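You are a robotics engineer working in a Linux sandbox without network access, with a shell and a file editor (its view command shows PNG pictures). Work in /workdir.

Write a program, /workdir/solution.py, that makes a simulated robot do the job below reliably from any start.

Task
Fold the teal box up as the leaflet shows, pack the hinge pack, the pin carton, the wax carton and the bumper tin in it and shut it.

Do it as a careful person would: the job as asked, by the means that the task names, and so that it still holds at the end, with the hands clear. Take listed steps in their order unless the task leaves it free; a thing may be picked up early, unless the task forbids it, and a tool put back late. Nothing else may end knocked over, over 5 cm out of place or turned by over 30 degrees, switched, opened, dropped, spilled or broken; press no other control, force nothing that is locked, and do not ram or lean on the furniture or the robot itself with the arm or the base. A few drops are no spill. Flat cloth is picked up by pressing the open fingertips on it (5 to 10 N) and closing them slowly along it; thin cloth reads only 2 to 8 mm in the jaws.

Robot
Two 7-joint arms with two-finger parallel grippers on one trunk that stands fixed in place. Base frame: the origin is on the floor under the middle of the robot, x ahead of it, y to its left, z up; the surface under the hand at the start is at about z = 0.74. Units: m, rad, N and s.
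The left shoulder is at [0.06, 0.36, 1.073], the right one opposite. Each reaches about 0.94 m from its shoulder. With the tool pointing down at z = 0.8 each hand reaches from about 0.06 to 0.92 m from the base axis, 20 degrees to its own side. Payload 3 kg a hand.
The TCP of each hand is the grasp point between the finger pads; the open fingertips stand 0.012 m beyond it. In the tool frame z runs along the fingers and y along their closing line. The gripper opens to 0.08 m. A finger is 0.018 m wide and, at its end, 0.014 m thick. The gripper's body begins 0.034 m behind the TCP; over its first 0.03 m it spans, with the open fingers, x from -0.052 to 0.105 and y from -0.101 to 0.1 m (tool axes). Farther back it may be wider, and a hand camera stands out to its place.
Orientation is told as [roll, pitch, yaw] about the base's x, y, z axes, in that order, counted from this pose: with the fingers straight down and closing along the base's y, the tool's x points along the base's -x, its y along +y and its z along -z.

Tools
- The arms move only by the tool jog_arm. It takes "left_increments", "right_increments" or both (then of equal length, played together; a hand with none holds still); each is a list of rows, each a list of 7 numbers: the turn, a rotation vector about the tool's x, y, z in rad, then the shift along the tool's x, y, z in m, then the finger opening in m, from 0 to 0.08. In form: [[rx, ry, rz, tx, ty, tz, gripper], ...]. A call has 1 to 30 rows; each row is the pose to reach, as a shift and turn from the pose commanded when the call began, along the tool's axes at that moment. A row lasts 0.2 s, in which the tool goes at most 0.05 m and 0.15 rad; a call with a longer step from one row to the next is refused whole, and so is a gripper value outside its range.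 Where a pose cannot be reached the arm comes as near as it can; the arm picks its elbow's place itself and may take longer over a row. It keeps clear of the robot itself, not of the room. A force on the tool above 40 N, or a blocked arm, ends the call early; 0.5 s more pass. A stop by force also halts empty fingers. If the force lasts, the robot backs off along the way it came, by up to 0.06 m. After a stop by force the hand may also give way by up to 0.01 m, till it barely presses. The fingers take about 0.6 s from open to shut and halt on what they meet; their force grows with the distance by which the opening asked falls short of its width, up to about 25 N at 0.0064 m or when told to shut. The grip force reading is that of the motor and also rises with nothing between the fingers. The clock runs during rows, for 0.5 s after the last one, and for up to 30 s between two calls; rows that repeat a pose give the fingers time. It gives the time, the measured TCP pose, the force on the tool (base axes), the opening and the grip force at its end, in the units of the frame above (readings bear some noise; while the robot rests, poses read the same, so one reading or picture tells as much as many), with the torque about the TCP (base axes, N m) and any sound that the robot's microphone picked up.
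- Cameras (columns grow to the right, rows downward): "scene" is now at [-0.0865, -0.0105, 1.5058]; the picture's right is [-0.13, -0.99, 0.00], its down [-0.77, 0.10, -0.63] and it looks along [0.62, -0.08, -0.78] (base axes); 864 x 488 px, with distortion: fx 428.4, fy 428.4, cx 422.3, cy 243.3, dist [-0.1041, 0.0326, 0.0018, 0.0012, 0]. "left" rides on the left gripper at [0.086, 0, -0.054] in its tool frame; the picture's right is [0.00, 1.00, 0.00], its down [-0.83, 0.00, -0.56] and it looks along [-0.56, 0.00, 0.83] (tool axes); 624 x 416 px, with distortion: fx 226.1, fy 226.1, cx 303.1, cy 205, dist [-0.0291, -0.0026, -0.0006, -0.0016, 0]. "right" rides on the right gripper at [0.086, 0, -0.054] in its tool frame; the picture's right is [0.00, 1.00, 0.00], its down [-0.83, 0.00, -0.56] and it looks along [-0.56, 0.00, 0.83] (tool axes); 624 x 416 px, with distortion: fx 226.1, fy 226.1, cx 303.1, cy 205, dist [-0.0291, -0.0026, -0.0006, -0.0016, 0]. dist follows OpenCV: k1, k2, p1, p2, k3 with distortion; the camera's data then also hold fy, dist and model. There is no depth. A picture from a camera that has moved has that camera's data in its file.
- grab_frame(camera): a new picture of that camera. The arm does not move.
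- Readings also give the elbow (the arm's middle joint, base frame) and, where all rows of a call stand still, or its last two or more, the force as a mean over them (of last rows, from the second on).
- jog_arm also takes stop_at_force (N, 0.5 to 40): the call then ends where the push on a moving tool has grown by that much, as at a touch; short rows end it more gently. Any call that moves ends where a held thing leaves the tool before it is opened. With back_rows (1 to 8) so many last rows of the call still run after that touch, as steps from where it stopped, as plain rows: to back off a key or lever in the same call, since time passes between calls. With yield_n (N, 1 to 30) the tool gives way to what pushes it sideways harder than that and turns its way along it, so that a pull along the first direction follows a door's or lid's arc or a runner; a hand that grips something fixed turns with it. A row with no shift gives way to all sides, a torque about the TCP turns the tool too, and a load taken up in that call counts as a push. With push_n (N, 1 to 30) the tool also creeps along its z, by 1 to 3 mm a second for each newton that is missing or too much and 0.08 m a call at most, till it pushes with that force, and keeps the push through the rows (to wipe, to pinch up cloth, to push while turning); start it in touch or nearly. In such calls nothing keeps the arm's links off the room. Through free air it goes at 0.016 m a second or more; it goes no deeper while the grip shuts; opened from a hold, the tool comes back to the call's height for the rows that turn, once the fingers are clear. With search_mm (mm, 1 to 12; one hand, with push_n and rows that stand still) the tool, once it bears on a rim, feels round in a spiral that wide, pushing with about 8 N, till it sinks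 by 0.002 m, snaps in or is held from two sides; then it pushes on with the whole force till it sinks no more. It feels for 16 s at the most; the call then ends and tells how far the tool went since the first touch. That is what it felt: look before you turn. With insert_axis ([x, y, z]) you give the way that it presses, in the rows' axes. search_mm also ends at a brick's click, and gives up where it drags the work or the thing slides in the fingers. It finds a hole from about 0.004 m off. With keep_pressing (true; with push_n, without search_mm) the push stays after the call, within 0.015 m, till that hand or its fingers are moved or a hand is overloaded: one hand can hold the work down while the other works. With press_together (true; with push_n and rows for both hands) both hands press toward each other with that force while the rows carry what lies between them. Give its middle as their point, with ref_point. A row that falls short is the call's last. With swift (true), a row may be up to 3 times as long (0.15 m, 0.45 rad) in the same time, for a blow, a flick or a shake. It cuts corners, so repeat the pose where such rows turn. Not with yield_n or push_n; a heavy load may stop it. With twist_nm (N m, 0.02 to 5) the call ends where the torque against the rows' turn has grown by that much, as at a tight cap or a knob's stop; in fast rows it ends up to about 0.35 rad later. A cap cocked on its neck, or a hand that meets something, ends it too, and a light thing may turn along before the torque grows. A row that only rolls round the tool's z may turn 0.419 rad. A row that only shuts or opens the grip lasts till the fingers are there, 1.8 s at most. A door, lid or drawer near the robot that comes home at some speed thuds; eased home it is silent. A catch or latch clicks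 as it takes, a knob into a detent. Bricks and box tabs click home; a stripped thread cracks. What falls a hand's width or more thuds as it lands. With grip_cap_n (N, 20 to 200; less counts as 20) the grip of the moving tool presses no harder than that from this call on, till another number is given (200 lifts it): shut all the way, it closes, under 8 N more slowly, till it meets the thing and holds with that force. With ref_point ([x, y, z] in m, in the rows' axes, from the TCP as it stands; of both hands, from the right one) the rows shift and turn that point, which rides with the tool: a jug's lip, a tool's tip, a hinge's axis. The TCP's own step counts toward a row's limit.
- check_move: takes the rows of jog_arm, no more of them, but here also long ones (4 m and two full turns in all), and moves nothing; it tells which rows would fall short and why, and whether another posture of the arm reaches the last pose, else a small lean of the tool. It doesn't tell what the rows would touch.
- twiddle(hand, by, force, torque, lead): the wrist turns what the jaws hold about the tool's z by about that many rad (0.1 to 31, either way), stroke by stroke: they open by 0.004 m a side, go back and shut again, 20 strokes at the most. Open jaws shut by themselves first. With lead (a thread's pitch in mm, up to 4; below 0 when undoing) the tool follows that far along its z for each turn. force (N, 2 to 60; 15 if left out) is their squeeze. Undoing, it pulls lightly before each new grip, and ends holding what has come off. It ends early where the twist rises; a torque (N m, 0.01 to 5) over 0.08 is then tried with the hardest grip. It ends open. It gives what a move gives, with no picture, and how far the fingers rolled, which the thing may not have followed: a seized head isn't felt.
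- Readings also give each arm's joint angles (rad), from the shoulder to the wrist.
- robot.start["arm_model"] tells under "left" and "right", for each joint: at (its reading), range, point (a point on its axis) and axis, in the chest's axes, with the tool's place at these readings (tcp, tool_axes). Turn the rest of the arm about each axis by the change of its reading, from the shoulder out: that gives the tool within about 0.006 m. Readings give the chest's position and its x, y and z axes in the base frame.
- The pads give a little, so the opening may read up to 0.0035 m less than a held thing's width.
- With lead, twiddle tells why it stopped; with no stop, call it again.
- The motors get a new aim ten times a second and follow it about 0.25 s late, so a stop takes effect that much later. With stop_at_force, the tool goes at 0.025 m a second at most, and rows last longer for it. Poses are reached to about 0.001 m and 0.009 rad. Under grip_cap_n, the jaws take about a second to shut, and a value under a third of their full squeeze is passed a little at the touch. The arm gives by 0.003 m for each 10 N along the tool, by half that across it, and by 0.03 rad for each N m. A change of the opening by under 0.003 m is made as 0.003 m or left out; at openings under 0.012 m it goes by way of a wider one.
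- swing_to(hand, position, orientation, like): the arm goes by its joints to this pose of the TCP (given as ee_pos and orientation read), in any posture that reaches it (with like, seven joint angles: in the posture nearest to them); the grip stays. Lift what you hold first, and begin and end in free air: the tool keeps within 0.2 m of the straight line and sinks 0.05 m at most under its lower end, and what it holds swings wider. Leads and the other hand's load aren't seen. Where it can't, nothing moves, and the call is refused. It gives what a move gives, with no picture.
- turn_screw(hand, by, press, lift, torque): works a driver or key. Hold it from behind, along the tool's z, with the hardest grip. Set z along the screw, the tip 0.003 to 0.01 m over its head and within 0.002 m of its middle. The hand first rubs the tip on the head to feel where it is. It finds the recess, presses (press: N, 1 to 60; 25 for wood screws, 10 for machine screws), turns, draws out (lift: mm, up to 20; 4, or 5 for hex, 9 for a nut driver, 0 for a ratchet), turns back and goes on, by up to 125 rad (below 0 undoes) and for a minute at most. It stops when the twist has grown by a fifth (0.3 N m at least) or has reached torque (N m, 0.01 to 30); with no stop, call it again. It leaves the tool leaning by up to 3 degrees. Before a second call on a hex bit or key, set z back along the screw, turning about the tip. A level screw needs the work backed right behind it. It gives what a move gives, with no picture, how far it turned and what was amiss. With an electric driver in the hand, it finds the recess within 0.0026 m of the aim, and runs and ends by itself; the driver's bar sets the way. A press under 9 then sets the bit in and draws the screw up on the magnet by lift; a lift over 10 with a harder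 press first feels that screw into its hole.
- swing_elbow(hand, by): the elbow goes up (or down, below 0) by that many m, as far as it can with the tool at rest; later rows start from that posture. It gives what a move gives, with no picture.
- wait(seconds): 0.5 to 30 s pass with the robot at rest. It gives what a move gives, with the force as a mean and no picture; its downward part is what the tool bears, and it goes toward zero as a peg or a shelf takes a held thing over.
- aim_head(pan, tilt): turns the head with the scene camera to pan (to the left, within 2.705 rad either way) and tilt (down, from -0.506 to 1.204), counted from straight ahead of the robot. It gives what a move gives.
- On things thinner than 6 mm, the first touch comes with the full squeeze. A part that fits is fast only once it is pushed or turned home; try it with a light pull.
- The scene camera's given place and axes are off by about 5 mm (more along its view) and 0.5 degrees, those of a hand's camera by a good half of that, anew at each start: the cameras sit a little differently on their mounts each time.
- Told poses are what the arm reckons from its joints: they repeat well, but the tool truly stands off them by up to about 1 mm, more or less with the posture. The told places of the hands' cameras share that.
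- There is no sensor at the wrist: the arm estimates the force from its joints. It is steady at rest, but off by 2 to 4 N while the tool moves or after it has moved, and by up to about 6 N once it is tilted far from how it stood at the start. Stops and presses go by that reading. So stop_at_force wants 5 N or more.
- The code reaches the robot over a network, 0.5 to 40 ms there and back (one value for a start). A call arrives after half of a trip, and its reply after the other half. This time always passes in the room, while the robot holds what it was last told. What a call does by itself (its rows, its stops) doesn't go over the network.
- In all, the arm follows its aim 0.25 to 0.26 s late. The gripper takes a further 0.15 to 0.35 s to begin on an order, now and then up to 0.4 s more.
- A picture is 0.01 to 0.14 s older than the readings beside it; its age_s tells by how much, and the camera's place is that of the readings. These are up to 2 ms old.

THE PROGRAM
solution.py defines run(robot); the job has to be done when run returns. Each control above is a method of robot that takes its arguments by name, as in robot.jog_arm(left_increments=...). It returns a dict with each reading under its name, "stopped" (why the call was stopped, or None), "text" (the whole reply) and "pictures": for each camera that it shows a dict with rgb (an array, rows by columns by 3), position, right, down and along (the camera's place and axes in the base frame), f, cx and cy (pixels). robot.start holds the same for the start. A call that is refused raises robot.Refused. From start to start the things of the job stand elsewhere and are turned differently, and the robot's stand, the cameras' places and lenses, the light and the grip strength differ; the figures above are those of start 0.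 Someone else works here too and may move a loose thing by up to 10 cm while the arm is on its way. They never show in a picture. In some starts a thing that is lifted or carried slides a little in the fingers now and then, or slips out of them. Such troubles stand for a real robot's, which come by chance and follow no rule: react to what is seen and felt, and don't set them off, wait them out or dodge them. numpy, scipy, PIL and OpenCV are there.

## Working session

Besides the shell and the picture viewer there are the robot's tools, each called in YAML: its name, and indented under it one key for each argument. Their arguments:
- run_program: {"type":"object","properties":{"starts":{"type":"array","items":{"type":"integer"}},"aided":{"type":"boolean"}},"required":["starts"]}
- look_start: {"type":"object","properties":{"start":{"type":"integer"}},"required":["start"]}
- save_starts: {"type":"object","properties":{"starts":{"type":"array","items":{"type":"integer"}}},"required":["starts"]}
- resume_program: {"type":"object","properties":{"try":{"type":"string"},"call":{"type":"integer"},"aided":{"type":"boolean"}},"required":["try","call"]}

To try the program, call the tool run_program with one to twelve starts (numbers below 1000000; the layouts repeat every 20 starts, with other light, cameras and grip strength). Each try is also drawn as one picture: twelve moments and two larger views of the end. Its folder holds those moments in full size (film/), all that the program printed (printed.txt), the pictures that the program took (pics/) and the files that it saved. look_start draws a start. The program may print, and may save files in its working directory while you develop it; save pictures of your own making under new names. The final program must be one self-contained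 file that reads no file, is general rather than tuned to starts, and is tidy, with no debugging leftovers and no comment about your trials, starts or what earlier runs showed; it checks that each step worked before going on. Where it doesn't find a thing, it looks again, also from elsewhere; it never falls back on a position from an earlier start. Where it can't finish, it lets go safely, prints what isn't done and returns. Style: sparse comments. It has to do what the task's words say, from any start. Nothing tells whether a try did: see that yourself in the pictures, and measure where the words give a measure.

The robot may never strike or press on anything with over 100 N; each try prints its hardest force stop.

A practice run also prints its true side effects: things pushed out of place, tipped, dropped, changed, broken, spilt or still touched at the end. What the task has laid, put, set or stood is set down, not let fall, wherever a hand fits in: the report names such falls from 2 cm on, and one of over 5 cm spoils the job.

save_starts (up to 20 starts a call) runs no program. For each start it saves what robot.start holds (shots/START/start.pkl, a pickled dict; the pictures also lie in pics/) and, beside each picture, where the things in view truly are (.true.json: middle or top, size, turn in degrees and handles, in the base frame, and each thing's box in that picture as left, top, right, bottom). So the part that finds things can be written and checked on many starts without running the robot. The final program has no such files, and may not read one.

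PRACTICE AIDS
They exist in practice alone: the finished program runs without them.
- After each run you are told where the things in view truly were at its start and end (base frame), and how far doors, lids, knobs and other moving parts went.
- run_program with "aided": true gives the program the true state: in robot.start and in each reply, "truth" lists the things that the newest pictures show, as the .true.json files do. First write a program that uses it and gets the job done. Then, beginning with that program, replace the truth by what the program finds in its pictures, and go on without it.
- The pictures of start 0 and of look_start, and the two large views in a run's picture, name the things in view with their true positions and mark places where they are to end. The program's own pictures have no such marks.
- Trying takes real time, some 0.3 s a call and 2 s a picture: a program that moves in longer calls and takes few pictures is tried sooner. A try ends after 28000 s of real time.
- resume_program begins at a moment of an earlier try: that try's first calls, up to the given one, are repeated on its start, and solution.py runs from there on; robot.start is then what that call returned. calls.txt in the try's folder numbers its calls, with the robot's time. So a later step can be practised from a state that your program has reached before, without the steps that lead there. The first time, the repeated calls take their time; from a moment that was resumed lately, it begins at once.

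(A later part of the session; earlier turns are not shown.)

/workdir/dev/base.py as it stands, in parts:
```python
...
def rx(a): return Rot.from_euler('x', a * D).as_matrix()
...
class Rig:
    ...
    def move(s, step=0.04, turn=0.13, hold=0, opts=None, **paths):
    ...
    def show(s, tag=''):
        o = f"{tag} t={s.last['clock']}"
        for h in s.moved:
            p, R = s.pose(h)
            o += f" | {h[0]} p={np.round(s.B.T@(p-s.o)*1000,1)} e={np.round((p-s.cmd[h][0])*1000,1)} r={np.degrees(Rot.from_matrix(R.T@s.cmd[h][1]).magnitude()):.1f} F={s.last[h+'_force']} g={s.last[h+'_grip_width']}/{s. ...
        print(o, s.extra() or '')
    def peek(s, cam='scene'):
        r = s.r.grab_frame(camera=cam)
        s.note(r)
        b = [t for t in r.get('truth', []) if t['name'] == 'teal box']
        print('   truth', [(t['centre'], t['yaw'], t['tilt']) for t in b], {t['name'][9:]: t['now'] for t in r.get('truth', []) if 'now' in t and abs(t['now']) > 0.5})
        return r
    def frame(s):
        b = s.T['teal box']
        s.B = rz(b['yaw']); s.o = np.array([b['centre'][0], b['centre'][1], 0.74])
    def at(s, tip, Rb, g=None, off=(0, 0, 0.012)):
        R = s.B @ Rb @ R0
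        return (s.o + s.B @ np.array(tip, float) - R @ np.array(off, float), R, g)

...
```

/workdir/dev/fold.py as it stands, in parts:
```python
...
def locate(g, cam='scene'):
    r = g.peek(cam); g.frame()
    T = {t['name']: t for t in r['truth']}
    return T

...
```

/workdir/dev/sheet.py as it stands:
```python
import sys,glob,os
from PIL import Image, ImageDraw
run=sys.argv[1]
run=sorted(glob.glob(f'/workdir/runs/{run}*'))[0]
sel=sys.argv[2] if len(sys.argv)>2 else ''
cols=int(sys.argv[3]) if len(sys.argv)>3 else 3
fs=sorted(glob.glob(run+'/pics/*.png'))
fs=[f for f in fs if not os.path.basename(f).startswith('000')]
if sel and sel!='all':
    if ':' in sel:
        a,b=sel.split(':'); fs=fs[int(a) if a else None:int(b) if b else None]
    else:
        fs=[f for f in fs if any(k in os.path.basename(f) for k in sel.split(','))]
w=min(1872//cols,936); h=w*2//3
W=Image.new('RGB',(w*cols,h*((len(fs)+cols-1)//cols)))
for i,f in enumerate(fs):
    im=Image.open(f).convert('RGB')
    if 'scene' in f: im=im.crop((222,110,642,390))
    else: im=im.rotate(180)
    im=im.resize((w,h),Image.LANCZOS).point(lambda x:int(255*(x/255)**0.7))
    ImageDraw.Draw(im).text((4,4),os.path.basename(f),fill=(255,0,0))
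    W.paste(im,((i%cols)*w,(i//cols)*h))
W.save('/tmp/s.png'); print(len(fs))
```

```bash
cd /workdir && cat runs/023*/log.txt; python dev/sheet.py 023 3: 4
```

```text
   truth [([0.475, -0.204, 0.742], 0.0, 0)] {'right front ear': 79.9, 'left front ear': 79.9, 'right side': 80.1, 'left side': 81.0}
press t=245.1 | l p=[  0.6 190.2  15.7] e=[0.6 0.2 5.7] r=0.4 F=[-1.4, 3.6, 14.9] g=0.08/0.1 
   truth [([0.475, -0.204, 0.742], 0.0, 0)] {'left back ear': 79.6, 'right back ear': 79.5, 'right front ear': 79.9}
clamp t=253.3 | r p=[  -0.6 -172.5    1.9] e=[-0.6 -0.5  0.4] r=0.2 F=[4.4, -2.0, -1.6] g=0.0029/37.0 
roll t=258.1 | r p=[  -1.4 -119.4   48.6] e=[-1.4 -3.2  0.4] r=0.3 F=[2.2, -9.0, 3.0] g=0.0029/36.8 
   truth [([0.475, -0.204, 0.741], 0.0, 0)] {'inner wall': 84.6, 'wall top': 19.5, 'front wall': 21.7, 'left front ear': 79.8, 'right front ear': 79.8, 'left back ear': 79.5}
wall t=267.2 | r p=[ -1.1 -84.6  77.2] e=[-1.1 -1.4  1.1] r=0.4 F=[0.2, -5.2, 4.4] g=0.0029/36.8 
   truth [([0.475, -0.204, 0.741], 0.0, 0)] {'inner wall': 50.3, 'wall top': 10.8, 'front wall': 69.8, 'left front ear': 84.4, 'right front ear': 84.1, 'left back ear': 79.5}
   truth [([0.475, -0.204, 0.742], 0.0, 0)] {'inner wall': 48.3, 'wall top': 8.2, 'front wall': 32.9, 'right front ear': 79.9, 'left front ear': 79.9, 'left back ear': 79.5}
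fork t=275.3 | r p=[  -0.5 -113.5   66.4] e=[-0.5 -0.2  0. ] r=0.0 F=[1.1, -4.1, 0.0] g=0.0396/0.0 
   truth [([0.475, -0.204, 0.742], 0.0, 0)] {'wall top': 13.6, 'inner wall': 73.2, 'front wall': 62.2, 'right front ear': 81.5, 'left front ear': 81.8, 'left back ear': 79.5}
fork t=276.5 | r p=[ -0.6 -93.6  63.9] e=[-0.6 -0.3  0.5] r=0.2 F=[0.5, -3.4, 0.6] g=0.0398/0.1 
   truth [([0.475, -0.204, 0.741], 0.0, 0)] {'wall top': 14.4, 'inner wall': 74.0, 'front wall': 78.8, 'right front ear': 86.4, 'left front ear': 86.5}
fork t=277.7 | r p=[ -0.4 -79.1  59.2] e=[-0.4 -0.8  1.8] r=0.1 F=[0.4, -4.8, 2.9] g=0.0398/0.1 
   truth [([0.475, -0.204, 0.741], 0.0, 0)] {'wall top': 14.1, 'inner wall': 72.9, 'front wall': 92.3, 'right front ear': 103.3, 'left front ear': 100.1, 'right back ear': 79.4}
STOPPED stopped in row 5 (right hand): the force on the tool passed its limit at 48
fork t=279.2 | r p=[  0.7 -77.5  60.7] e=[0. 0. 0.] r=0.0 F=[0.5, -0.5, 2.5] g=0.0399/0.1 
   truth [([0.476, -0.203, 0.741], 0.0, 0)] {'wall top': 15.1, 'inner wall': 78.5, 'front wall': 90.2, 'right front ear': 91.6, 'left front ear': 91.6, 'right back ear': 79.4}
   truth [([0.476, -0.203, 0.741], 0.0, 0)] {'wall top': 15.3, 'inner wall': 80.0, 'front wall': 88.7, 'right front ear': 89.5, 'left front ear': 89.5, 'right side': 79.1, 'left side': 78.9, 'right back ear': 79.4, 'left back ear': 79.5}
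8
```

```bash
cd /workdir && ls runs/023*/pics runs/023*/film | grep png | tr '\n' ' '; tail -14 runs/023*/calls.txt; cat runs/023*/printed.txt | tail -5
```

```text
00_241s.png 01_241s.png 02_241s.png 03_258s.png 04_258s.png 05_267s.png 06_271s.png 07_275s.png 08_276s.png 09_279s.png 10_283s.png 11_283s.png 136_scene.png 137_scene.png 140_scene.png 145_scene.png 148_scene.png 151_scene.png 154_scene.png 156_scene.png 158_scene.png 160_scene.png 164_scene.png 121 271.0 s grab_frame
122 273.1 s jog_arm
123 275.3 s jog_arm
124 275.3 s grab_frame
125 276.5 s jog_arm
126 276.5 s grab_frame
127 277.7 s jog_arm
128 277.7 s grab_frame
129 279.2 s jog_arm
130 279.3 s grab_frame
131 280.4 s jog_arm
132 281.6 s jog_arm
133 283.1 s jog_arm
134 283.1 s grab_frame
```

View /workdir/runs/023_start19/film.png

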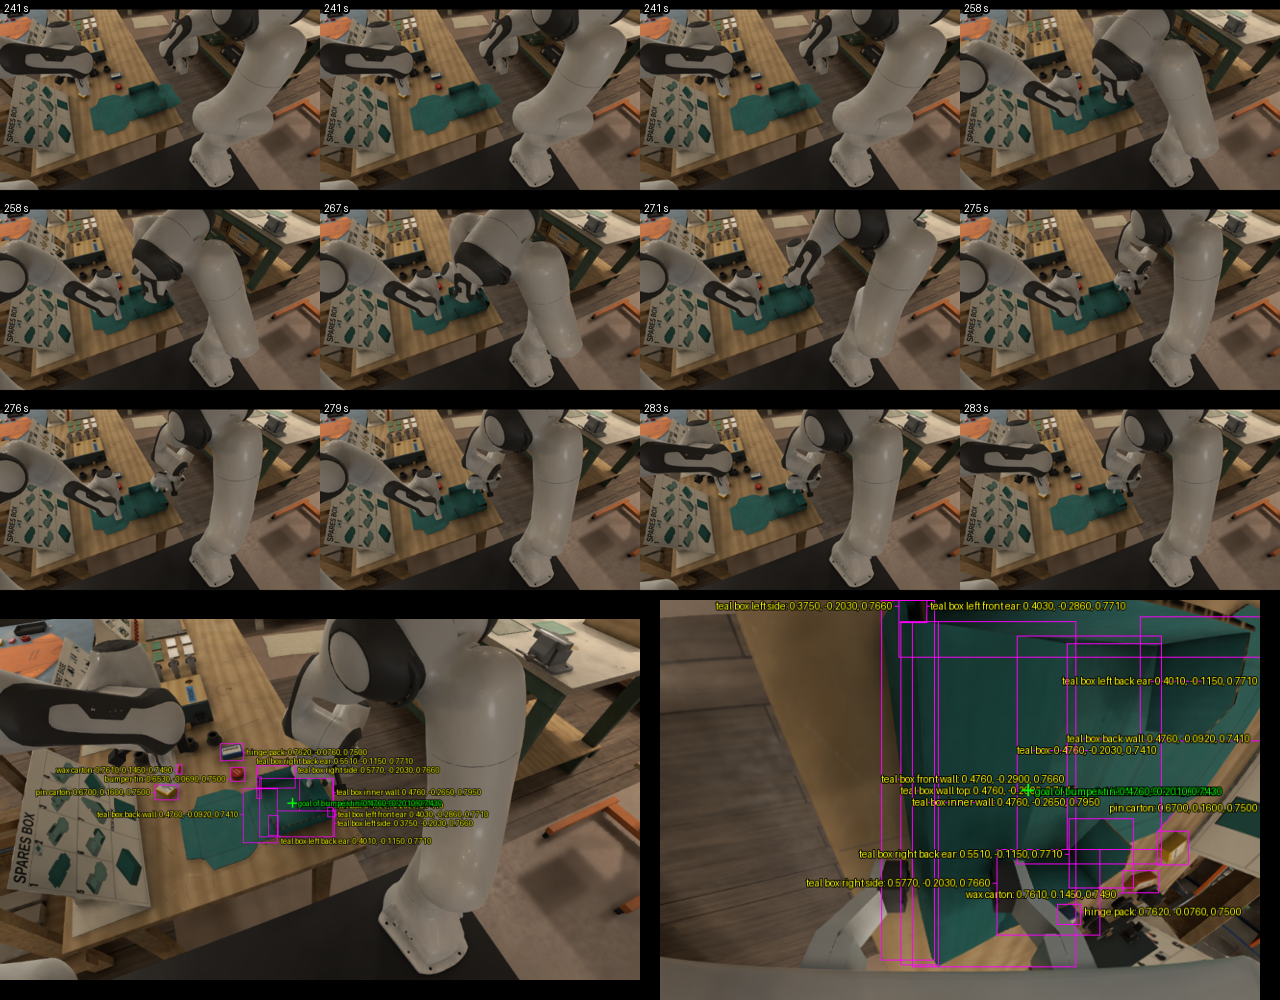

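```bash
cd /workdir && grep -n "side': 1[2-9][0-9]" -B1 runs/0*/log.txt | cut -c1-260 | head -40
```

```text
runs/016_start19/log.txt-7-fold 140 t=114.7 | r p=[-79.3 -29.3  38.5] e=[-0.4  0.7  0.7] r=0.1 F=[-3.8, -1.4, 3.1] g=0.0/27.8 
runs/016_start19/log.txt:8:   truth [([0.468, -0.202, 0.741], 2.0, 0)] {'left side': 133.1}
--
runs/016_start19/log.txt-10-fold 140 t=123.2 | r p=[-79.5 -29.5  39.1] e=[-0.6  0.5  1.3] r=0.2 F=[-2.6, -0.5, 4.0] g=0.0/28.6 
runs/016_start19/log.txt:11:   truth [([0.468, -0.202, 0.741], 2.0, 0)] {'left side': 132.5}
--
runs/016_start19/log.txt-13-fold 160 t=157.3 | r p=[-75.3 -29.1  34.5] e=[-3.2  0.9  7.3] r=0.3 F=[-14.2, -1.0, 26.9] g=0.0/27.9 
runs/016_start19/log.txt:14:   truth [([0.468, -0.202, 0.741], 2.0, 0)] {'left side': 142.0, 'left front ear': -8.2, 'left back ear': -8.2}
--
runs/017_start19/log.txt-3-T=0 t=101.2 | l p=[-79.1  39.5  33.9] e=[ 0.9 -0.5  3.8] r=0.4 F=[0.8, 3.0, 8.9] g=0.0029/37.4 
runs/017_start19/log.txt:4:   truth [([0.461, -0.202, 0.741], 1.0, 0)] {'left side': 120.4}
--
runs/017_start19/log.txt-6-T=10 t=108.9 | l p=[-79.9  39.9  32.6] e=[ 0.1 -0.1  2.5] r=0.1 F=[1.1, 2.1, 6.8] g=0.0029/37.6 
runs/017_start19/log.txt:7:   truth [([0.461, -0.202, 0.741], 1.0, 0)] {'left side': 120.0}
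--
runs/017_start19/log.txt-15-T=120 t=193.9 | l p=[-80.4  39.4  31.9] e=[-0.4 -0.6  1.8] r=0.3 F=[0.2, 4.0, 5.1] g=0.0029/37.5 
runs/017_start19/log.txt:16:   truth [([0.462, -0.204, 0.741], 1.0, 0)] {'left side': 120.2}
--
runs/017_start19/log.txt-21-T=480 t=392.6 | l p=[-79.9  40.   31.9] e=[0.1 0.  1.8] r=0.2 F=[2.1, 1.8, 3.1] g=0.0029/37.1 
runs/017_start19/log.txt:22:   truth [([0.462, -0.203, 0.741], 1.0, 0)] {'left side': 120.1}
--
runs/018_start19/log.txt-22-creased t=90.2 | r p=[-83.7  29.7  37.3] e=[0. 0. 0.] r=0.0 F=[-1.0, -1.8, 4.5] g=0.0/27.3 
runs/018_start19/log.txt:23:   truth [([0.468, -0.197, 0.741], 1.0, 0)] {'left side': 133.7, 'left back ear': -1.3, 'left lid wing': 1.4, 'left front ear': -1.2}
--
runs/019_start19/log.txt-20-creased t=103.4 | r p=[-85.6  29.4  36.3] e=[-1.4 -0.6  1.1] r=0.2 F=[-5.5, -4.7, 5.8] g=0.0/28.6 
runs/019_start19/log.txt:21:   truth [([0.473, -0.204, 0.741], 0.0, 0)] {'left side': 136.3, 'left back ear': -2.7, 'left front ear': -2.6}
--
runs/019_start19/log.txt-23-creased t=120.9 | r p=[86.7 28.8 37.6] e=[ 2.5 -1.2  2.4] r=0.2 F=[5.5, -3.3, 2.1] g=0.0/28.6 
runs/019_start19/log.txt:24:   truth [([0.472, -0.204, 0.741], 0.0, 0)] {'right side': 134.7, 'right back ear': -0.6, 'left back ear': -1.2, 'right front ear': -1.0}
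```

```bash
cd /workdir && cat dev/base.py dev/fold.py > solution.py; cat >> solution.py <<'EOF'

def run(robot):
    g = Rig(robot); g.moved = ['right']; locate(g); at = g.at
    g.cmd['right'] = (g.cmd['right'][0] + [0.0004, 0.0008, -0.0018], g.cmd['right'][1])
    def F(v, z, lean, gap=0.04):
        return at((0, v, z), rx(lean), gap, off=(0, gap / 2, 0.012))
    for z in (0.055, 0.052, 0.049):
        g.move(right=[F(-0.057, z, 30)], step=0.002); g.show('press'); g.peek('right')
    g.r.wait(seconds=10); g.peek('right')
    for k in range(3):
        g.move(right=[F(-0.067, 0.049, 30), F(-0.057, 0.049, 30)] * 2, step=0.004); g.show('wiggle'); g.peek('right')
EOF
```

```text
(no output)
```

resume_program:
  try: "023_start19"
  call: 128
  aided: true

```text
start 19: the program ran to its end; ended at 300 s after 15 calls; force stops 0; side effects: spares inner is still touched; spares lid is still touched; picture: runs/024_start19/film.png
truly, at the start (base frame, m): teal box middle [0.463, -0.129, 0.741], turned 2.0 degrees; hinge pack middle [0.762, -0.076, 0.75], turned -93.0 degrees; teal box inside top [0.463, -0.127, 0.743], turned 2.0 degrees; pin carton middle [0.67, 0.16, 0.75], turned -141.0 degrees; wax carton middle [0.761, 0.145, 0.749], turned -106.0 degrees; bumper tin middle [0.653, -0.069, 0.75], turned -151.0 degrees; leaflet middle [0.504, 0.347, 0.873], turned 2.0 degrees; teal box right lid wing middle [0.565, 0.096, 0.741], turned to 0.0 degrees (shut 90.0, open 0.0); teal box right front ear middle [0.588, -0.236, 0.741], turned to -0.0 degrees (shut 90.0, open 0.0); teal box lid flap middle [0.451, 0.19, 0.741], turned to 0.0 degrees (shut 90.0, open 0.0); teal box lid middle [0.455, 0.089, 0.741], turned to 0.0 degrees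 (shut 90.0, open 0.0); teal box inner wall middle [0.47, -0.295, 0.741], turned to -0.0 degrees (shut 90.0, open 0.0); teal box wall top middle [0.469, -0.268, 0.741], turned to -0.0 degrees (shut 90.0, open 0.0); teal box right back ear middle [0.58, -0.013, 0.741], turned to 0.0 degrees (shut 90.0, open 0.0); teal box front wall middle [0.467, -0.24, 0.741], turned to -0.0 degrees (shut 90.0, open 0.0); teal box right side middle [0.584, -0.124, 0.741], turned to 0.0 degrees (shut 90.0, open 0.0)
truly, at the end (base frame, m): teal box middle [0.475, -0.205, 0.742], turned 0.0 degrees; hinge pack middle [0.762, -0.076, 0.75], turned -93.0 degrees; teal box inside top [0.475, -0.203, 0.743], turned 0.0 degrees; pin carton middle [0.67, 0.16, 0.75], turned -141.0 degrees; wax carton middle [0.761, 0.145, 0.749], turned -106.0 degrees; bumper tin middle [0.653, -0.069, 0.75], turned -151.0 degrees; teal box wall top middle [0.474, -0.292, 0.794], turned to 14.8 degrees (shut 90.0, open 0.0); teal box inner wall middle [0.475, -0.268, 0.79], turned to 92.3 degrees (shut 90.0, open 0.0); teal box front wall middle [0.474, -0.292, 0.766], turned to 89.0 degrees (shut 90.0, open 0.0); teal box lid middle [0.476, 0.012, 0.741], turned to 0.0 degrees (shut 90.0, open 0.0); teal box right front ear middle [0.546, -0.289, 0.77], turned to 89.5 degrees (shut 90.0, open 0.0); teal box left front ear middle [0.403, -0.288, 0.77], turned to 89.4 degrees (shut 90.0, open 0.0); teal box back wall middle [0.475, -0.094, 0.741], turned to -0.0 degrees (shut 90.0, open 0.0); teal box right lid wing middle [0.587, 0.015, 0.742], turned to 0.0 degrees (shut 90.0, open 0.0); teal box left lid wing middle [0.365, 0.016, 0.742], turned to 0.1 degrees (shut 90.0, open 0.0); teal box left back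 ear middle [0.402, -0.117, 0.77], turned to 79.5 degrees (shut 90.0, open 0.0)
truly, parts that move: teal box right lid wing turns from 90 (shut) to 0 (open) degrees: 0 at the start, 0 to 0 on the way, 0 at the end; teal box right front ear turns from 90 (shut) to 0 (open) degrees: -0 at the start, -0 to 103.3 on the way, 89.5 at the end; teal box lid flap turns from 90 (shut) to 0 (open) degrees: 0 at the start, 0 to 0 on the way, 0 at the end; teal box lid turns from 90 (shut) to 0 (open) degrees: 0 at the start, 0 to 0 on the way, 0 at the end; teal box inner wall turns from 90 (shut) to 0 (open) degrees: -0 at the start, -0 to 92.6 on the way, 92.3 at the end; teal box wall top turns from 90 (shut) to 0 (open) degrees: -0 at the start, -0.2 to 19.5 on the way, 14.8 at the end; teal box right back ear turns from 90 (shut) to 0 (open) degrees: 0 at the start, 0 to 79.5 on the way, 79.4 at the end; teal box front wall turns from 90 (shut) to 0 (open) degrees: -0 at the start, -0 to 92.3 on the way, 89 at the end
```

```bash
cd /workdir && cat runs/024*/log.txt; python dev/sheet.py 024 right 4
```

```text
   truth [([0.475, -0.204, 0.741], 0.0, 0)] {'wall top': 14.1, 'inner wall': 72.9, 'front wall': 92.3, 'right front ear': 103.3, 'left front ear': 100.1, 'right back ear': 79.4}
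press t=278.7 | r p=[ -0.4 -79.7  57.9] e=[-0.4  0.6  2.5] r=0.4 F=[-2.3, -1.1, 6.0] g=0.0406/2.0 
   truth [([0.475, -0.204, 0.741], 0.0, 0)] {'wall top': 14.1, 'inner wall': 74.4, 'front wall': 91.7, 'right front ear': 102.6, 'left front ear': 99.3, 'right back ear': 79.4}
press t=279.7 | r p=[ -0.3 -79.6  56.8] e=[-0.3  0.7  4.4] r=0.6 F=[-0.9, -0.1, 10.7] g=0.0408/3.4 
   truth [([0.475, -0.204, 0.741], 0.0, 0)] {'wall top': 14.1, 'inner wall': 75.9, 'front wall': 92.2, 'right front ear': 103.2, 'left front ear': 99.9, 'right back ear': 79.4}
press t=280.7 | r p=[ -0.6 -79.7  55.6] e=[-0.6  0.6  6.2] r=1.0 F=[-2.3, -0.4, 16.8] g=0.0412/5.0 
   truth [([0.475, -0.204, 0.741], 0.0, 0)] {'wall top': 14.1, 'inner wall': 77.4, 'front wall': 92.2, 'right front ear': 103.3, 'left front ear': 99.9, 'right back ear': 79.4}
   truth [([0.475, -0.204, 0.741], 0.0, 0)] {'wall top': 15.9, 'inner wall': 85.4, 'front wall': 91.5, 'right front ear': 102.1, 'left front ear': 98.6, 'right back ear': 79.4}
wiggle t=294.3 | r p=[ -0.3 -80.4  50.7] e=[-0.3 -0.1  1.3] r=0.2 F=[1.4, -2.4, 1.9] g=0.04/0.4 
   truth [([0.475, -0.205, 0.742], 0.0, 0)] {'wall top': 15.6, 'inner wall': 91.1, 'front wall': 88.7, 'right front ear': 89.3, 'left front ear': 89.3, 'left back ear': 79.5}
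wiggle t=297.3 | r p=[ -0.5 -80.7  50.1] e=[-0.5 -0.4  0.7] r=0.2 F=[1.2, -2.9, 1.8] g=0.04/0.3 
   truth [([0.475, -0.205, 0.742], 0.0, 0)] {'wall top': 15.1, 'inner wall': 92.5, 'front wall': 88.5, 'right front ear': 89.3, 'left front ear': 89.3, 'left back ear': 79.5}
wiggle t=300.3 | r p=[ -0.5 -80.3  50.2] e=[-0.5  0.   0.8] r=0.2 F=[0.1, -1.3, 2.7] g=0.04/0.3 
   truth [([0.475, -0.205, 0.742], 0.0, 0)] {'wall top': 14.8, 'inner wall': 92.3, 'front wall': 89.0, 'right front ear': 89.5, 'left front ear': 89.4, 'left back ear': 79.5}
7
```

```bash
cd /workdir && cat dev/base.py dev/fold.py > solution.py; cat >> solution.py <<'EOF'

def run(robot):
    g = Rig(robot); g.moved = ['right']; locate(g); at = g.at
    g.cmd['right'] = (g.cmd['right'][0] + [0.0004, 0.0008, -0.0018], g.cmd['right'][1])
    def F(z, dv=0, gap=0.04):
        lean = np.interp(z, [0.02, 0.055], [0, 30])
        return at((0, -0.0905 + gap * np.cos(lean * D) + dv, z), rx(lean), gap, off=(0, gap / 2, 0.012))
    for z in np.arange(0.056, 0.021, -0.004):
        ok = g.move(right=[F(z - 0.001, -0.008), F(z - 0.002), F(z - 0.003, -0.008), F(z - 0.004)], step=0.004); g.show('wiggle %.3f' % z); g.peek('right')
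        if not ok: return
    for gap in (0.03, 0.02, 0.013):
        g.move(right=[at((0, -0.089 + gap / 2, 0.02), I)]); g.move(right=[(None, None, gap)], hold=1); g.show('close'); g.peek('right')
    g.move(right=[at((0, -0.083, 0.02), I, 0)], hold=2); g.show('shut'); g.peek('right')
    g.move(right=[(None, None, 0.04)], hold=2)
    g.move(right=[at((0, -0.083, 0.1), I)]); g.peek('right'); g.peek()
EOF
```

```text
(no output)
```

resume_program:
  try: "023_start19"
  call: 128
  aided: true

```text
start 19: the program ran to its end; ended at 302 s after 19 calls; force stops 0; side effects: spares front is still touched; spares inner is still touched; spares lid is still touched; picture: runs/025_start19/film.png
truly, at the start (base frame, m): teal box middle [0.463, -0.129, 0.741], turned 2.0 degrees; hinge pack middle [0.762, -0.076, 0.75], turned -93.0 degrees; teal box inside top [0.463, -0.127, 0.743], turned 2.0 degrees; pin carton middle [0.67, 0.16, 0.75], turned -141.0 degrees; wax carton middle [0.761, 0.145, 0.749], turned -106.0 degrees; bumper tin middle [0.653, -0.069, 0.75], turned -151.0 degrees; leaflet middle [0.504, 0.347, 0.873], turned 2.0 degrees; teal box right lid wing middle [0.565, 0.096, 0.741], turned to 0.0 degrees (shut 90.0, open 0.0); teal box right front ear middle [0.588, -0.236, 0.741], turned to -0.0 degrees (shut 90.0, open 0.0); teal box lid flap middle [0.451, 0.19, 0.741], turned to 0.0 degrees (shut 90.0, open 0.0); teal box lid middle [0.455, 0.089, 0.741], turned to 0.0 degrees (shut 90.0, open 0.0); teal box inner wall middle [0.47, -0.295, 0.741], turned to -0.0 degrees (shut 90.0, open 0.0); teal box wall top middle [0.469, -0.268, 0.741], turned to -0.0 degrees (shut 90.0, open 0.0); teal box right back ear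 middle [0.58, -0.013, 0.741], turned to 0.0 degrees (shut 90.0, open 0.0); teal box front wall middle [0.467, -0.24, 0.741], turned to -0.0 degrees (shut 90.0, open 0.0); teal box right side middle [0.584, -0.124, 0.741], turned to 0.0 degrees (shut 90.0, open 0.0)
truly, at the end (base frame, m): teal box middle [0.474, -0.209, 0.742], turned 0.0 degrees; hinge pack middle [0.762, -0.076, 0.75], turned -93.0 degrees; teal box inside top [0.474, -0.207, 0.743], turned 0.0 degrees; pin carton middle [0.67, 0.16, 0.75], turned -141.0 degrees; wax carton middle [0.761, 0.145, 0.749], turned -106.0 degrees; bumper tin middle [0.653, -0.069, 0.75], turned -151.0 degrees; teal box inner wall middle [0.474, -0.275, 0.782], turned to 114.9 degrees (shut 90.0, open 0.0); teal box front wall middle [0.474, -0.295, 0.766], turned to 89.5 degrees (shut 90.0, open 0.0); teal box wall top middle [0.474, -0.295, 0.794], turned to 14.5 degrees (shut 90.0, open 0.0); teal box lid middle [0.475, 0.009, 0.741], turned to 0.0 degrees (shut 90.0, open 0.0); teal box left front ear middle [0.404, -0.292, 0.769], turned to 89.5 degrees (shut 90.0, open 0.0); teal box back wall middle [0.475, -0.097, 0.741], turned to -0.0 degrees (shut 90.0, open 0.0); teal box right lid wing middle [0.586, 0.011, 0.742], turned to 0.1 degrees (shut 90.0, open 0.0); teal box left lid wing middle [0.364, 0.013, 0.742], turned to 0.1 degrees (shut 90.0, open 0.0); teal box right side middle [0.573, -0.209, 0.766], turned to 83.9 degrees (shut 90.0, open 0.0); teal box left side middle [0.375, -0.208, 0.766], turned to 83.9 degrees (shut 90.0, open 0.0)
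truly, parts that move: teal box right lid wing turns from 90 (shut) to 0 (open) degrees: 0 at the start, 0 to 0.1 on the way, 0.1 at the end; teal box right front ear turns from 90 (shut) to 0 (open) degrees: -0 at the start, -0 to -0 on the way, -0 at the end; teal box lid flap turns from 90 (shut) to 0 (open) degrees: 0 at the start, 0 to 0 on the way, 0 at the end; teal box lid turns from 90 (shut) to 0 (open) degrees: 0 at the start, 0 to 0.1 on the way, 0 at the end; teal box inner wall turns from 90 (shut) to 0 (open) degrees: -0 at the start, -0 to 114.9 on the way, 114.9 at the end; teal box wall top turns from 90 (shut) to 0 (open) degrees: -0 at the start, -0 to 17.1 on the way, 14.5 at the end; teal box right back ear turns from 90 (shut) to 0 (open) degrees: 0 at the start, 0 to 79.4 on the way, 79.4 at the end; teal box front wall turns from 90 (shut) to 0 (open) degrees: -0 at the start, -0 to 92.3 on the way, 89.5 at the end
```

```bash
cd /workdir && cat runs/025*/log.txt | sed 's/ front ear/FE/g; s/ back ear/BE/g'; python dev/sheet.py 025 right 4
```

```text
   truth [([0.475, -0.204, 0.741], 0.0, 0)] {'wall top': 14.1, 'inner wall': 72.9, 'front wall': 92.3, 'leftFE': 100.1, 'rightBE': 79.4, 'leftBE': 79.5}
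wiggle 0.056 t=280.5 | r p=[ -0.1 -78.2  54.5] e=[-0.1  0.1  1.1] r=0.3 F=[-0.7, -2.6, 3.3] g=0.04/0.2 
   truth [([0.475, -0.204, 0.741], 0.0, 0)] {'wall top': 16.5, 'inner wall': 82.4, 'front wall': 90.9, 'leftFE': 92.5, 'rightBE': 79.4, 'leftBE': 79.5}
wiggle 0.052 t=283.1 | r p=[ -0.1 -77.6  52.3] e=[-0.1 -0.5  1.5] r=0.2 F=[0.1, -2.9, 3.9] g=0.04/0.4 
   truth [([0.475, -0.204, 0.741], 0.0, 0)] {'wall top': 16.1, 'inner wall': 89.6, 'front wall': 90.8, 'leftFE': 92.2, 'rightBE': 79.4, 'leftBE': 79.5}
wiggle 0.048 t=285.7 | r p=[ -0.3 -76.2  49.8] e=[-0.3 -0.2  1.6] r=0.3 F=[1.6, -1.5, 3.3] g=0.0399/0.8 
   truth [([0.475, -0.205, 0.741], 0.0, 0)] {'wall top': 16.0, 'inner wall': 95.4, 'front wall': 90.7, 'leftFE': 91.9, 'right side': 81.4, 'rightBE': 79.4}
wiggle 0.044 t=288.3 | r p=[ -0.3 -75.8  47.5] e=[-0.3 -0.9  1.9] r=0.2 F=[0.6, -2.2, 2.8] g=0.0399/0.2 
   truth [([0.475, -0.206, 0.741], 0.0, 0)] {'inner wall': 100.7, 'wall top': 15.7, 'front wall': 89.7, 'leftFE': 90.3, 'right side': 81.9, 'left side': 81.9}
wiggle 0.040 t=290.9 | r p=[ -0.1 -74.6  44.3] e=[-0.1 -0.7  1.4] r=0.4 F=[-0.9, -3.1, 4.4] g=0.04/1.4 
   truth [([0.475, -0.207, 0.741], 0.0, 0)] {'inner wall': 105.1, 'wall top': 15.9, 'front wall': 89.5, 'leftFE': 89.9, 'right side': 82.5, 'left side': 82.5}
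wiggle 0.036 t=293.5 | r p=[ -0.4 -73.5  41.9] e=[-0.4 -0.5  1.7] r=0.2 F=[0.5, -3.7, 4.2] g=0.0402/1.0 
   truth [([0.475, -0.207, 0.741], 0.0, 0)] {'inner wall': 108.8, 'wall top': 16.3, 'front wall': 89.7, 'leftFE': 90.1, 'right side': 83.1, 'left side': 83.1}
wiggle 0.032 t=296.1 | r p=[ -0.6 -72.6  38.5] e=[-0.6 -0.5  1. ] r=0.4 F=[1.3, -2.7, 3.9] g=0.0403/1.4 
   truth [([0.475, -0.207, 0.741], 0.0, 0)] {'inner wall': 112.3, 'front wall': 89.4, 'wall top': 17.1, 'leftFE': 89.5, 'right side': 83.7, 'left side': 83.7}
wiggle 0.028 t=298.7 | r p=[ -0.7 -73.1  35.2] e=[-0.7 -1.8  0.4] r=0.5 F=[1.7, -4.4, -0.3] g=0.0407/2.8 
   truth [([0.474, -0.208, 0.742], 0.0, 0)] {'inner wall': 114.1, 'front wall': 89.4, 'wall top': 14.8, 'leftFE': 89.5, 'right side': 83.9, 'left side': 83.9}
STOPPED stopped in row 10 (right hand): the held thing left the tool; the commanded
wiggle 0.024 t=301.6 | r p=[ -0.6 -73.   32.5] e=[0. 0. 0.] r=0.0 F=[0.0, -0.5, 0.3] g=0.0406/2.2 
   truth [([0.474, -0.209, 0.742], 0.0, 0)] {'inner wall': 114.9, 'front wall': 89.5, 'wall top': 14.5, 'leftFE': 89.5, 'right side': 83.9, 'left side': 83.9}
9
```

```bash
cd /workdir && tail -9 runs/025*/calls.txt; cat dev/base.py dev/fold.py > solution.py; cat >> solution.py <<'EOF'

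def run(robot):
    g = Rig(robot); g.moved = ['right']; locate(g); at = g.at
    g.grip['right'] = 0.04
    def G(gap, dv=0, z=0.027):
        return at((0, -0.0885 + gap / 2 + dv, z), rx(8), gap)
    g.move(right=[G(0.04)], step=0.004); g.show('set')
    for gap in (0.036, 0.032, 0.028, 0.024, 0.020, 0.016, 0.012, 0.0, 0.0):
        w = max(gap, 0.01)
        p, R, _ = G(w); q = G(w, -0.007)[0]
        g.move(right=[(p, R, gap), (p, R, gap), (q, R, gap), (p, R, gap), (q, R, gap), (p, R, gap)], step=0.004); g.show('wiggle %.3f' % gap); g.peek('right')
    g.move(right=[(None, None, 0.04)], hold=2)
    g.move(right=[at((0, -0.083, 0.1), I)]); g.peek('right'); g.peek()
EOF
```

```text
139 290.9 s grab_frame
140 293.5 s jog_arm
141 293.5 s grab_frame
142 296.1 s jog_arm
143 296.1 s grab_frame
144 298.7 s jog_arm
145 298.7 s grab_frame
146 301.6 s jog_arm
147 301.6 s grab_frame
```

resume_program:
  try: "025_start19"
  call: 141
  aided: true

```text
start 19: the program ran to its end; ended at 321 s after 24 calls; force stops 0; side effects: spares lid is still touched; picture: runs/026_start19/film.png
truly, at the start (base frame, m): teal box middle [0.463, -0.129, 0.741], turned 2.0 degrees; hinge pack middle [0.762, -0.076, 0.75], turned -93.0 degrees; teal box inside top [0.463, -0.127, 0.743], turned 2.0 degrees; pin carton middle [0.67, 0.16, 0.75], turned -141.0 degrees; wax carton middle [0.761, 0.145, 0.749], turned -106.0 degrees; bumper tin middle [0.653, -0.069, 0.75], turned -151.0 degrees; leaflet middle [0.504, 0.347, 0.873], turned 2.0 degrees; teal box right lid wing middle [0.565, 0.096, 0.741], turned to 0.0 degrees (shut 90.0, open 0.0); teal box right front ear middle [0.588, -0.236, 0.741], turned to -0.0 degrees (shut 90.0, open 0.0); teal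 box lid flap middle [0.451, 0.19, 0.741], turned to 0.0 degrees (shut 90.0, open 0.0); teal box lid middle [0.455, 0.089, 0.741], turned to 0.0 degrees (shut 90.0, open 0.0); teal box inner wall middle [0.47, -0.295, 0.741], turned to -0.0 degrees (shut 90.0, open 0.0); teal box wall top middle [0.469, -0.268, 0.741], turned to -0.0 degrees (shut 90.0, open 0.0); teal box right back ear middle [0.58, -0.013, 0.741], turned to 0.0 degrees (shut 90.0, open 0.0); teal box front wall middle [0.467, -0.24, 0.741], turned to -0.0 degrees (shut 90.0, open 0.0); teal box right side middle [0.584, -0.124, 0.741], turned to 0.0 degrees (shut 90.0, open 0.0)
truly, at the end (base frame, m): teal box middle [0.475, -0.214, 0.742], turned 0.0 degrees; hinge pack middle [0.762, -0.076, 0.75], turned -93.0 degrees; teal box inside top [0.475, -0.212, 0.743], turned 0.0 degrees; wax carton middle [0.761, 0.145, 0.749], turned -106.0 degrees; bumper tin middle [0.653, -0.069, 0.75], turned -151.0 degrees; teal box lid middle [0.475, 0.004, 0.741], turned to 0.0 degrees (shut 90.0, open 0.0); teal box inner wall middle [0.475, -0.31, 0.797], turned to 75.0 degrees (shut 90.0, open 0.0); teal box wall top middle [0.475, -0.331, 0.783], turned to 27.4 degrees (shut 90.0, open 0.0); teal box back wall middle [0.475, -0.102, 0.742], turned to -0.0 degrees (shut 90.0, open 0.0); teal box front wall middle [0.475, -0.316, 0.761], turned to 51.5 degrees (shut 90.0, open 0.0); teal box right front ear middle [0.548, -0.302, 0.771], turned to 80.0 degrees (shut 90.0, open 0.0); teal box left front ear middle [0.403, -0.302, 0.77], turned to 80.3 degrees (shut 90.0, open 0.0); teal box right lid wing middle [0.586, 0.007, 0.742], turned to 0.1 degrees (shut 90.0, open 0.0); teal box left lid wing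 middle [0.364, 0.007, 0.742], turned to 0.1 degrees (shut 90.0, open 0.0); teal box lid flap middle [0.475, 0.105, 0.742], turned to 1.3 degrees (shut 90.0, open 0.0); teal box right back ear middle [0.549, -0.125, 0.77], turned to 79.2 degrees (shut 90.0, open 0.0)
truly, parts that move: teal box right lid wing turns from 90 (shut) to 0 (open) degrees: 0 at the start, 0 to 0.1 on the way, 0.1 at the end; teal box right front ear turns from 90 (shut) to 0 (open) degrees: -0 at the start, -0 to 80 on the way, 80 at the end; teal box lid flap turns from 90 (shut) to 0 (open) degrees: 0 at the start, 0 to 1.4 on the way, 1.3 at the end; teal box lid turns from 90 (shut) to 0 (open) degrees: 0 at the start, 0 to 4.8 on the way, 0 at the end; teal box inner wall turns from 90 (shut) to 0 (open) degrees: -0 at the start, -0 to 126.7 on the way, 75 at the end; teal box wall top turns from 90 (shut) to 0 (open) degrees: -0 at the start, -0 to 52.7 on the way, 27.4 at the end; teal box right back ear turns from 90 (shut) to 0 (open) degrees: 0 at the start, 0 to 79.4 on the way, 79.2 at the end; teal box front wall turns from 90 (shut) to 0 (open) degrees: -0 at the start, -0 to 92.3 on the way, 51.5 at the end
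```

```bash
cd /workdir && cat runs/026*/log.txt | sed 's/ front ear/FE/g; s/ back ear/BE/g'; python dev/sheet.py 026 right 4
```

```text
   truth [([0.475, -0.207, 0.741], 0.0, 0)] {'inner wall': 108.8, 'wall top': 16.3, 'front wall': 89.7, 'leftFE': 90.1, 'right side': 83.1, 'left side': 83.2}
set t=294.4 | r p=[  0.  -69.9  39.7] e=[0.  0.3 0.8] r=0.1 F=[1.7, -1.9, 5.8] g=0.0402/1.5 
STOPPED stopped in row 6 (right hand): the held thing left the tool; the commanded 
wiggle 0.036 t=296.4 | r p=[ -0.4 -73.7  39.3] e=[0. 0. 0.] r=0.0 F=[1.2, -1.0, 0.2] g=0.036/3.1 
   truth [([0.475, -0.208, 0.741], 0.0, 0)] {'inner wall': 113.5, 'front wall': 89.4, 'wall top': 18.6, 'leftFE': 89.5, 'right side': 84.1, 'left side': 84.1}
STOPPED stopped in row 10 (right hand): the held thing left the tool; the commanded
wiggle 0.032 t=298.9 | r p=[  0.8 -74.2  39.1] e=[0. 0. 0.] r=0.0 F=[0.1, -1.9, -0.3] g=0.0276/18.9 
   truth [([0.475, -0.205, 0.742], 0.0, 0)] {'inner wall': 119.7, 'front wall': 89.7, 'wall top': 21.8, 'leftFE': 89.6, 'rightBE': 79.4, 'right side': 85.0}
wiggle 0.028 t=301.5 | r p=[ -0.2 -77.1  39.5] e=[-0.2 -0.9  0.6] r=0.3 F=[0.4, -3.0, 2.8] g=0.0289/3.0 
   truth [([0.474, -0.209, 0.741], 0.0, 0)] {'inner wall': 120.9, 'wall top': 18.3, 'front wall': 89.7, 'leftFE': 89.6, 'right side': 85.4, 'left side': 85.4}
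STOPPED stopped in row 10 (right hand): the held thing left the tool; the commanded
wiggle 0.024 t=303.9 | r p=[ -0.2 -79.8  39.4] e=[0. 0. 0.] r=0.0 F=[-0.2, -1.9, 1.0] g=0.0248/3.6 
   truth [([0.474, -0.209, 0.741], 0.0, 0)] {'inner wall': 125.4, 'wall top': 19.3, 'front wall': 90.2, 'leftFE': 89.7, 'right side': 86.1}
wiggle 0.020 t=306.4 | r p=[  0.1 -80.1  39.2] e=[0.1 0.1 0.3] r=0.3 F=[0.7, -2.9, 0.5] g=0.0216/10.6 
   truth [([0.474, -0.209, 0.742], 0.0, 0)] {'inner wall': 126.7, 'front wall': 90.4, 'wall top': 22.5, 'leftFE': 89.9, 'rightBE': 79.3, 'right side': 86.4}
wiggle 0.016 t=309.6 | r p=[ -0.3 -81.9  38.7] e=[-0.3  0.3 -0.2] r=0.3 F=[0.3, -2.3, 0.0] g=0.0183/11.0 
   truth [([0.474, -0.209, 0.742], 0.0, 0)] {'inner wall': 125.5, 'front wall': 90.4, 'wall top': 30.4, 'leftFE': 89.9, 'rightBE': 79.3, 'right side': 86.8}
wiggle 0.012 t=312.2 | r p=[  0.4 -84.5  38.5] e=[ 0.4 -0.3 -0.4] r=0.2 F=[0.2, -1.3, -0.1] g=0.0144/10.9 
   truth [([0.475, -0.209, 0.742], 0.0, 0)] {'inner wall': 123.8, 'front wall': 90.4, 'wall top': 40.7, 'leftFE': 89.9, 'rightBE': 79.3}
wiggle 0.000 t=314.8 | r p=[ -0.1 -87.1  37.9] e=[-0.1 -1.9 -1. ] r=1.1 F=[0.9, -5.6, -0.6] g=0.0101/36.4 
   truth [([0.475, -0.209, 0.745], 0.0, 2)] {'inner wall': 123.4, 'front wall': 90.5, 'wall top': 50.8, 'lid': 4.4, 'leftFE': 89.9, 'back wall': -7.4, 'lid flap': 1.4, 'right side': 87.5}
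wiggle 0.000 t=317.3 | r p=[ -0.1 -87.   37.9] e=[-0.1 -1.8 -1. ] r=1.2 F=[-0.3, -5.5, -0.3] g=0.0101/36.1 
   truth [([0.475, -0.209, 0.745], 0.0, 2)] {'inner wall': 122.4, 'front wall': 90.5, 'wall top': 52.7, 'lid': 4.8, 'leftFE': 89.9, 'back wall': -8.1, 'lid flap': 1.4, 'right side': 87.6}
   truth [([0.475, -0.214, 0.742], 0.0, 0)] {'inner wall': 75.0, 'wall top': 27.4, 'front wall': 51.5, 'leftFE': 80.4, 'lid flap': 1.3, 'rightBE': 79.2, 'leftBE': 79.3}
   truth [([0.475, -0.214, 0.742], 0.0, 0)] {'inner wall': 75.0, 'wall top': 27.4, 'front wall': 51.5, 'rightFE': 80.0, 'leftFE': 80.3, 'lid flap': 1.3, 'rightBE': 79.2}
11
```

```bash
cd /workdir && tail -12 runs/026*/calls.txt; cat dev/base.py dev/fold.py > solution.py; cat >> solution.py <<'EOF'

def run(robot):
    g = Rig(robot); g.moved = ['right']; g.peek('right'); g.frame(); at = g.at
    g.grip['right'] = 0.012
    def G(z, dv=0, gap=None):
        return at((0, -0.083 + dv, z), I, gap)
    g.move(right=[G(0.027)], step=0.004); g.show('set')
    g.move(right=[G(0.012)], step=0.004); g.show('down'); g.peek('right')
    g.move(right=[G(0.012, gap=0.009)], step=0.004, hold=2); g.show('gap'); g.peek('right')
    for z in (0.009, 0.006, 0.003, 0.001):
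        g.move(right=[G(z)], step=0.002); g.show('press'); g.peek('right')
        g.move(right=[G(z, -0.003), G(z)] * 2, step=0.002); g.show('wiggle'); g.peek('right')
    g.move(right=[(None, None, 0.04)], hold=2)
    g.move(right=[at((0, -0.083, 0.1), I)]); g.peek('right'); g.peek()
EOF
```

```text
154 309.6 s jog_arm
155 309.6 s grab_frame
156 312.2 s jog_arm
157 312.2 s grab_frame
158 314.8 s jog_arm
159 314.8 s grab_frame
160 317.3 s jog_arm
161 317.4 s grab_frame
162 319.6 s jog_arm
163 320.6 s jog_arm
164 320.7 s grab_frame
165 320.7 s grab_frame
```

resume_program:
  try: "026_start19"
  call: 157
  aided: true

```text
start 19: the program ran to its end; ended at 333 s after 26 calls; force stops 0; side effects: spares front is still touched; spares inner is still touched; spares lid is still touched; picture: runs/027_start19/film.png
truly, at the start (base frame, m): teal box middle [0.463, -0.129, 0.741], turned 2.0 degrees; hinge pack middle [0.762, -0.076, 0.75], turned -93.0 degrees; teal box inside top [0.463, -0.127, 0.743], turned 2.0 degrees; pin carton middle [0.67, 0.16, 0.75], turned -141.0 degrees; wax carton middle [0.761, 0.145, 0.749], turned -106.0 degrees; bumper tin middle [0.653, -0.069, 0.75], turned -151.0 degrees; leaflet middle [0.504, 0.347, 0.873], turned 2.0 degrees; teal box right lid wing middle [0.565, 0.096, 0.741], turned to 0.0 degrees (shut 90.0, open 0.0); teal box right front ear middle [0.588, -0.236, 0.741], turned to -0.0 degrees (shut 90.0, open 0.0); teal box lid flap middle [0.451, 0.19, 0.741], turned to 0.0 degrees (shut 90.0, open 0.0); teal box lid middle [0.455, 0.089, 0.741], turned to 0.0 degrees (shut 90.0, open 0.0); teal box inner wall middle [0.47, -0.295, 0.741], turned to -0.0 degrees (shut 90.0, open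 0.0); teal box wall top middle [0.469, -0.268, 0.741], turned to -0.0 degrees (shut 90.0, open 0.0); teal box right back ear middle [0.58, -0.013, 0.741], turned to 0.0 degrees (shut 90.0, open 0.0); teal box front wall middle [0.467, -0.24, 0.741], turned to -0.0 degrees (shut 90.0, open 0.0); teal box right side middle [0.584, -0.124, 0.741], turned to 0.0 degrees (shut 90.0, open 0.0)
truly, at the end (base frame, m): teal box middle [0.473, -0.228, 0.802], turned -1.0 degrees; hinge pack middle [0.762, -0.076, 0.75], turned -93.0 degrees; teal box inside top [0.473, -0.226, 0.803], turned -1.0 degrees; wax carton middle [0.761, 0.145, 0.749], turned -106.0 degrees; bumper tin middle [0.653, -0.069, 0.75], turned -151.0 degrees; teal box lid middle [0.476, -0.019, 0.75], turned to 15.5 degrees (shut 90.0, open 0.0); teal box inner wall middle [0.472, -0.282, 0.866], turned to 97.8 degrees (shut 90.0, open 0.0); teal box front wall middle [0.471, -0.307, 0.852], turned to 80.7 degrees (shut 90.0, open 0.0); teal box wall top middle [0.471, -0.302, 0.879], turned to 26.6 degrees (shut 90.0, open 0.0); teal box left front ear middle [0.403, -0.3, 0.852], turned to 88.6 degrees (shut 90.0, open 0.0); teal box back wall middle [0.474, -0.122, 0.768], turned to -4.4 degrees (shut 90.0, open 0.0); teal box lid flap middle [0.478, 0.082, 0.741], turned to 6.1 degrees (shut 90.0, open 0.0); teal box right lid wing middle [0.587, -0.017, 0.75], turned to 0.1 degrees (shut 90.0, open 0.0); teal box left lid wing middle [0.365, -0.014, 0.75], turned to 0.1 degrees (shut 90.0, open 0.0); teal box right side middle [0.57, -0.223, 0.826], turned to 87.5 degrees (shut 90.0, open 0.0); teal box left side middle [0.375, -0.219, 0.826], turned to 87.5 degrees (shut 90.0, open 0.0)
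truly, parts that move: teal box right lid wing turns from 90 (shut) to 0 (open) degrees: 0 at the start, 0 to 0.1 on the way, 0.1 at the end; teal box right front ear turns from 90 (shut) to 0 (open) degrees: -0 at the start, -0 to -0 on the way, -0 at the end; teal box lid flap turns from 90 (shut) to 0 (open) degrees: 0 at the start, 0 to 6.1 on the way, 6.1 at the end; teal box lid turns from 90 (shut) to 0 (open) degrees: 0 at the start, 0 to 15.5 on the way, 15.5 at the end; teal box inner wall turns from 90 (shut) to 0 (open) degrees: -0 at the start, -0 to 126.7 on the way, 97.8 at the end; teal box wall top turns from 90 (shut) to 0 (open) degrees: -0 at the start, -0 to 60.4 on the way, 26.6 at the end; teal box right back ear turns from 90 (shut) to 0 (open) degrees: 0 at the start, 0 to 79.4 on the way, 79.2 at the end; teal box front wall turns from 90 (shut) to 0 (open) degrees: -0 at the start, -0 to 90.5 on the way, 80.7 at the end
```

```bash
cd /workdir && cat runs/027*/log.txt | sed 's/ front ear/FE/g; s/ back ear/BE/g'; python dev/sheet.py 027 -3: 3
```

```text
   truth [([0.475, -0.209, 0.742], 0.0, 0)] {'inner wall': 123.8, 'front wall': 90.4, 'wall top': 40.7, 'leftFE': 89.9, 'rightBE': 79.3}
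set t=313.2 | r p=[ -0.2 -83.4  39.3] e=[-0.2 -0.4  0.3] r=0.4 F=[0.5, -1.9, -0.3] g=0.0138/8.4 
down t=314.6 | r p=[  0.8 -84.4  28.1] e=[ 0.8 -1.4  4.1] r=0.2 F=[-1.2, -4.5, 11.2] g=0.0135/7.2 
   truth [([0.474, -0.212, 0.741], 0.0, 0)] {'inner wall': 122.7, 'front wall': 90.5, 'wall top': 49.0, 'leftFE': 89.9, 'right side': 87.5, 'left side': 87.5}
gap t=316.2 | r p=[  0.5 -84.3  26.5] e=[ 0.5 -1.3  2.5] r=0.3 F=[-1.0, -4.9, 8.6] g=0.0104/9.1 
   truth [([0.474, -0.21, 0.741], 0.0, 0)] {'front wall': 90.5, 'inner wall': 121.4, 'wall top': 55.2, 'leftFE': 90.0, 'right side': 87.6, 'rightBE': 79.3}
press t=317.1 | r p=[  0.7 -84.7  24.4] e=[ 0.7 -1.7  3.4] r=0.3 F=[-1.0, -5.1, 10.2] g=0.0101/7.6 
   truth [([0.474, -0.21, 0.741], 0.0, 0)] {'front wall': 90.5, 'inner wall': 120.7, 'wall top': 57.0, 'leftFE': 90.0, 'right side': 87.7, 'rightBE': 79.3}
STOPPED stopped in row 8 (right hand): the held thing left the tool; the commanded 
wiggle t=319.7 | r p=[  0.5 -84.3  23.1] e=[0. 0. 0.] r=0.0 F=[0.3, -1.2, -0.9] g=0.0088/37.5 
   truth [([0.474, -0.21, 0.742], 0.0, 0)] {'front wall': 90.5, 'inner wall': 120.1, 'wall top': 59.3, 'right side': 87.8, 'rightBE': 79.3, 'leftBE': 79.3}
press t=320.9 | r p=[  0.6 -84.   23. ] e=[ 0.6 -1.   5. ] r=0.2 F=[-3.2, -5.2, 17.9] g=0.0088/36.8 
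   truth [([0.474, -0.21, 0.742], 0.0, 0)] {'front wall': 90.5, 'inner wall': 120.0, 'wall top': 59.4, 'right side': 87.8, 'rightBE': 79.3, 'leftBE': 79.3}
wiggle t=323.0 | r p=[  0.6 -84.   23. ] e=[ 0.6 -1.   5. ] r=0.3 F=[-2.1, -4.9, 16.1] g=0.0088/36.7 
   truth [([0.474, -0.21, 0.742], 0.0, 0)] {'front wall': 90.5, 'inner wall': 119.8, 'wall top': 59.7, 'right side': 87.9, 'rightBE': 79.3, 'leftBE': 79.3}
press t=324.0 | r p=[  0.6 -84.   23. ] e=[ 0.6 -1.   8. ] r=0.3 F=[-4.2, -5.8, 24.8] g=0.0088/36.6 
   truth [([0.474, -0.21, 0.742], 0.0, 0)] {'front wall': 90.5, 'inner wall': 119.7, 'wall top': 59.7, 'right side': 87.9, 'rightBE': 79.3, 'leftBE': 79.3}
wiggle t=326.2 | r p=[  0.7 -84.   22.9] e=[ 0.7 -1.   7.9] r=0.3 F=[-4.8, -5.6, 24.6] g=0.009/36.7 
   truth [([0.474, -0.209, 0.742], 0.0, 0)] {'front wall': 90.5, 'inner wall': 119.4, 'wall top': 60.1, 'right side': 87.9, 'rightBE': 79.3, 'leftBE': 79.3}
press t=327.0 | r p=[  0.7 -84.   22.8] e=[ 0.7 -1.   9.8] r=0.3 F=[-6.2, -6.0, 29.7] g=0.009/37.2 
   truth [([0.474, -0.209, 0.742], 0.0, 0)] {'front wall': 90.5, 'inner wall': 119.4, 'wall top': 60.1, 'right side': 87.9, 'rightBE': 79.3, 'leftBE': 79.3}
wiggle t=329.2 | r p=[  0.7 -84.   22.8] e=[ 0.7 -1.   9.8] r=0.3 F=[-5.7, -6.1, 30.8] g=0.009/36.9 
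   truth [([0.474, -0.209, 0.742], 0.0, 0)] {'front wall': 90.5, 'inner wall': 119.1, 'wall top': 60.4, 'right side': 88.0, 'rightBE': 79.3, 'leftBE': 79.3}
   truth [([0.473, -0.228, 0.802], -1.0, 17)] {'lid': 15.5, 'inner wall': 97.8, 'front wall': 80.7, 'wall top': 26.6, 'leftFE': 88.6, 'back wall': -4.4, 'lid flap': 6.1, 'right side': 87.5, 'left side': 87.5}
   truth [([0.473, -0.228, 0.802], -1.0, 17)] {'lid': 15.5, 'inner wall': 97.8, 'front wall': 80.7, 'wall top': 26.6, 'leftFE': 88.6, 'back wall': -4.4, 'lid flap': 6.1, 'right side': 87.5, 'left side': 87.5}
3
```

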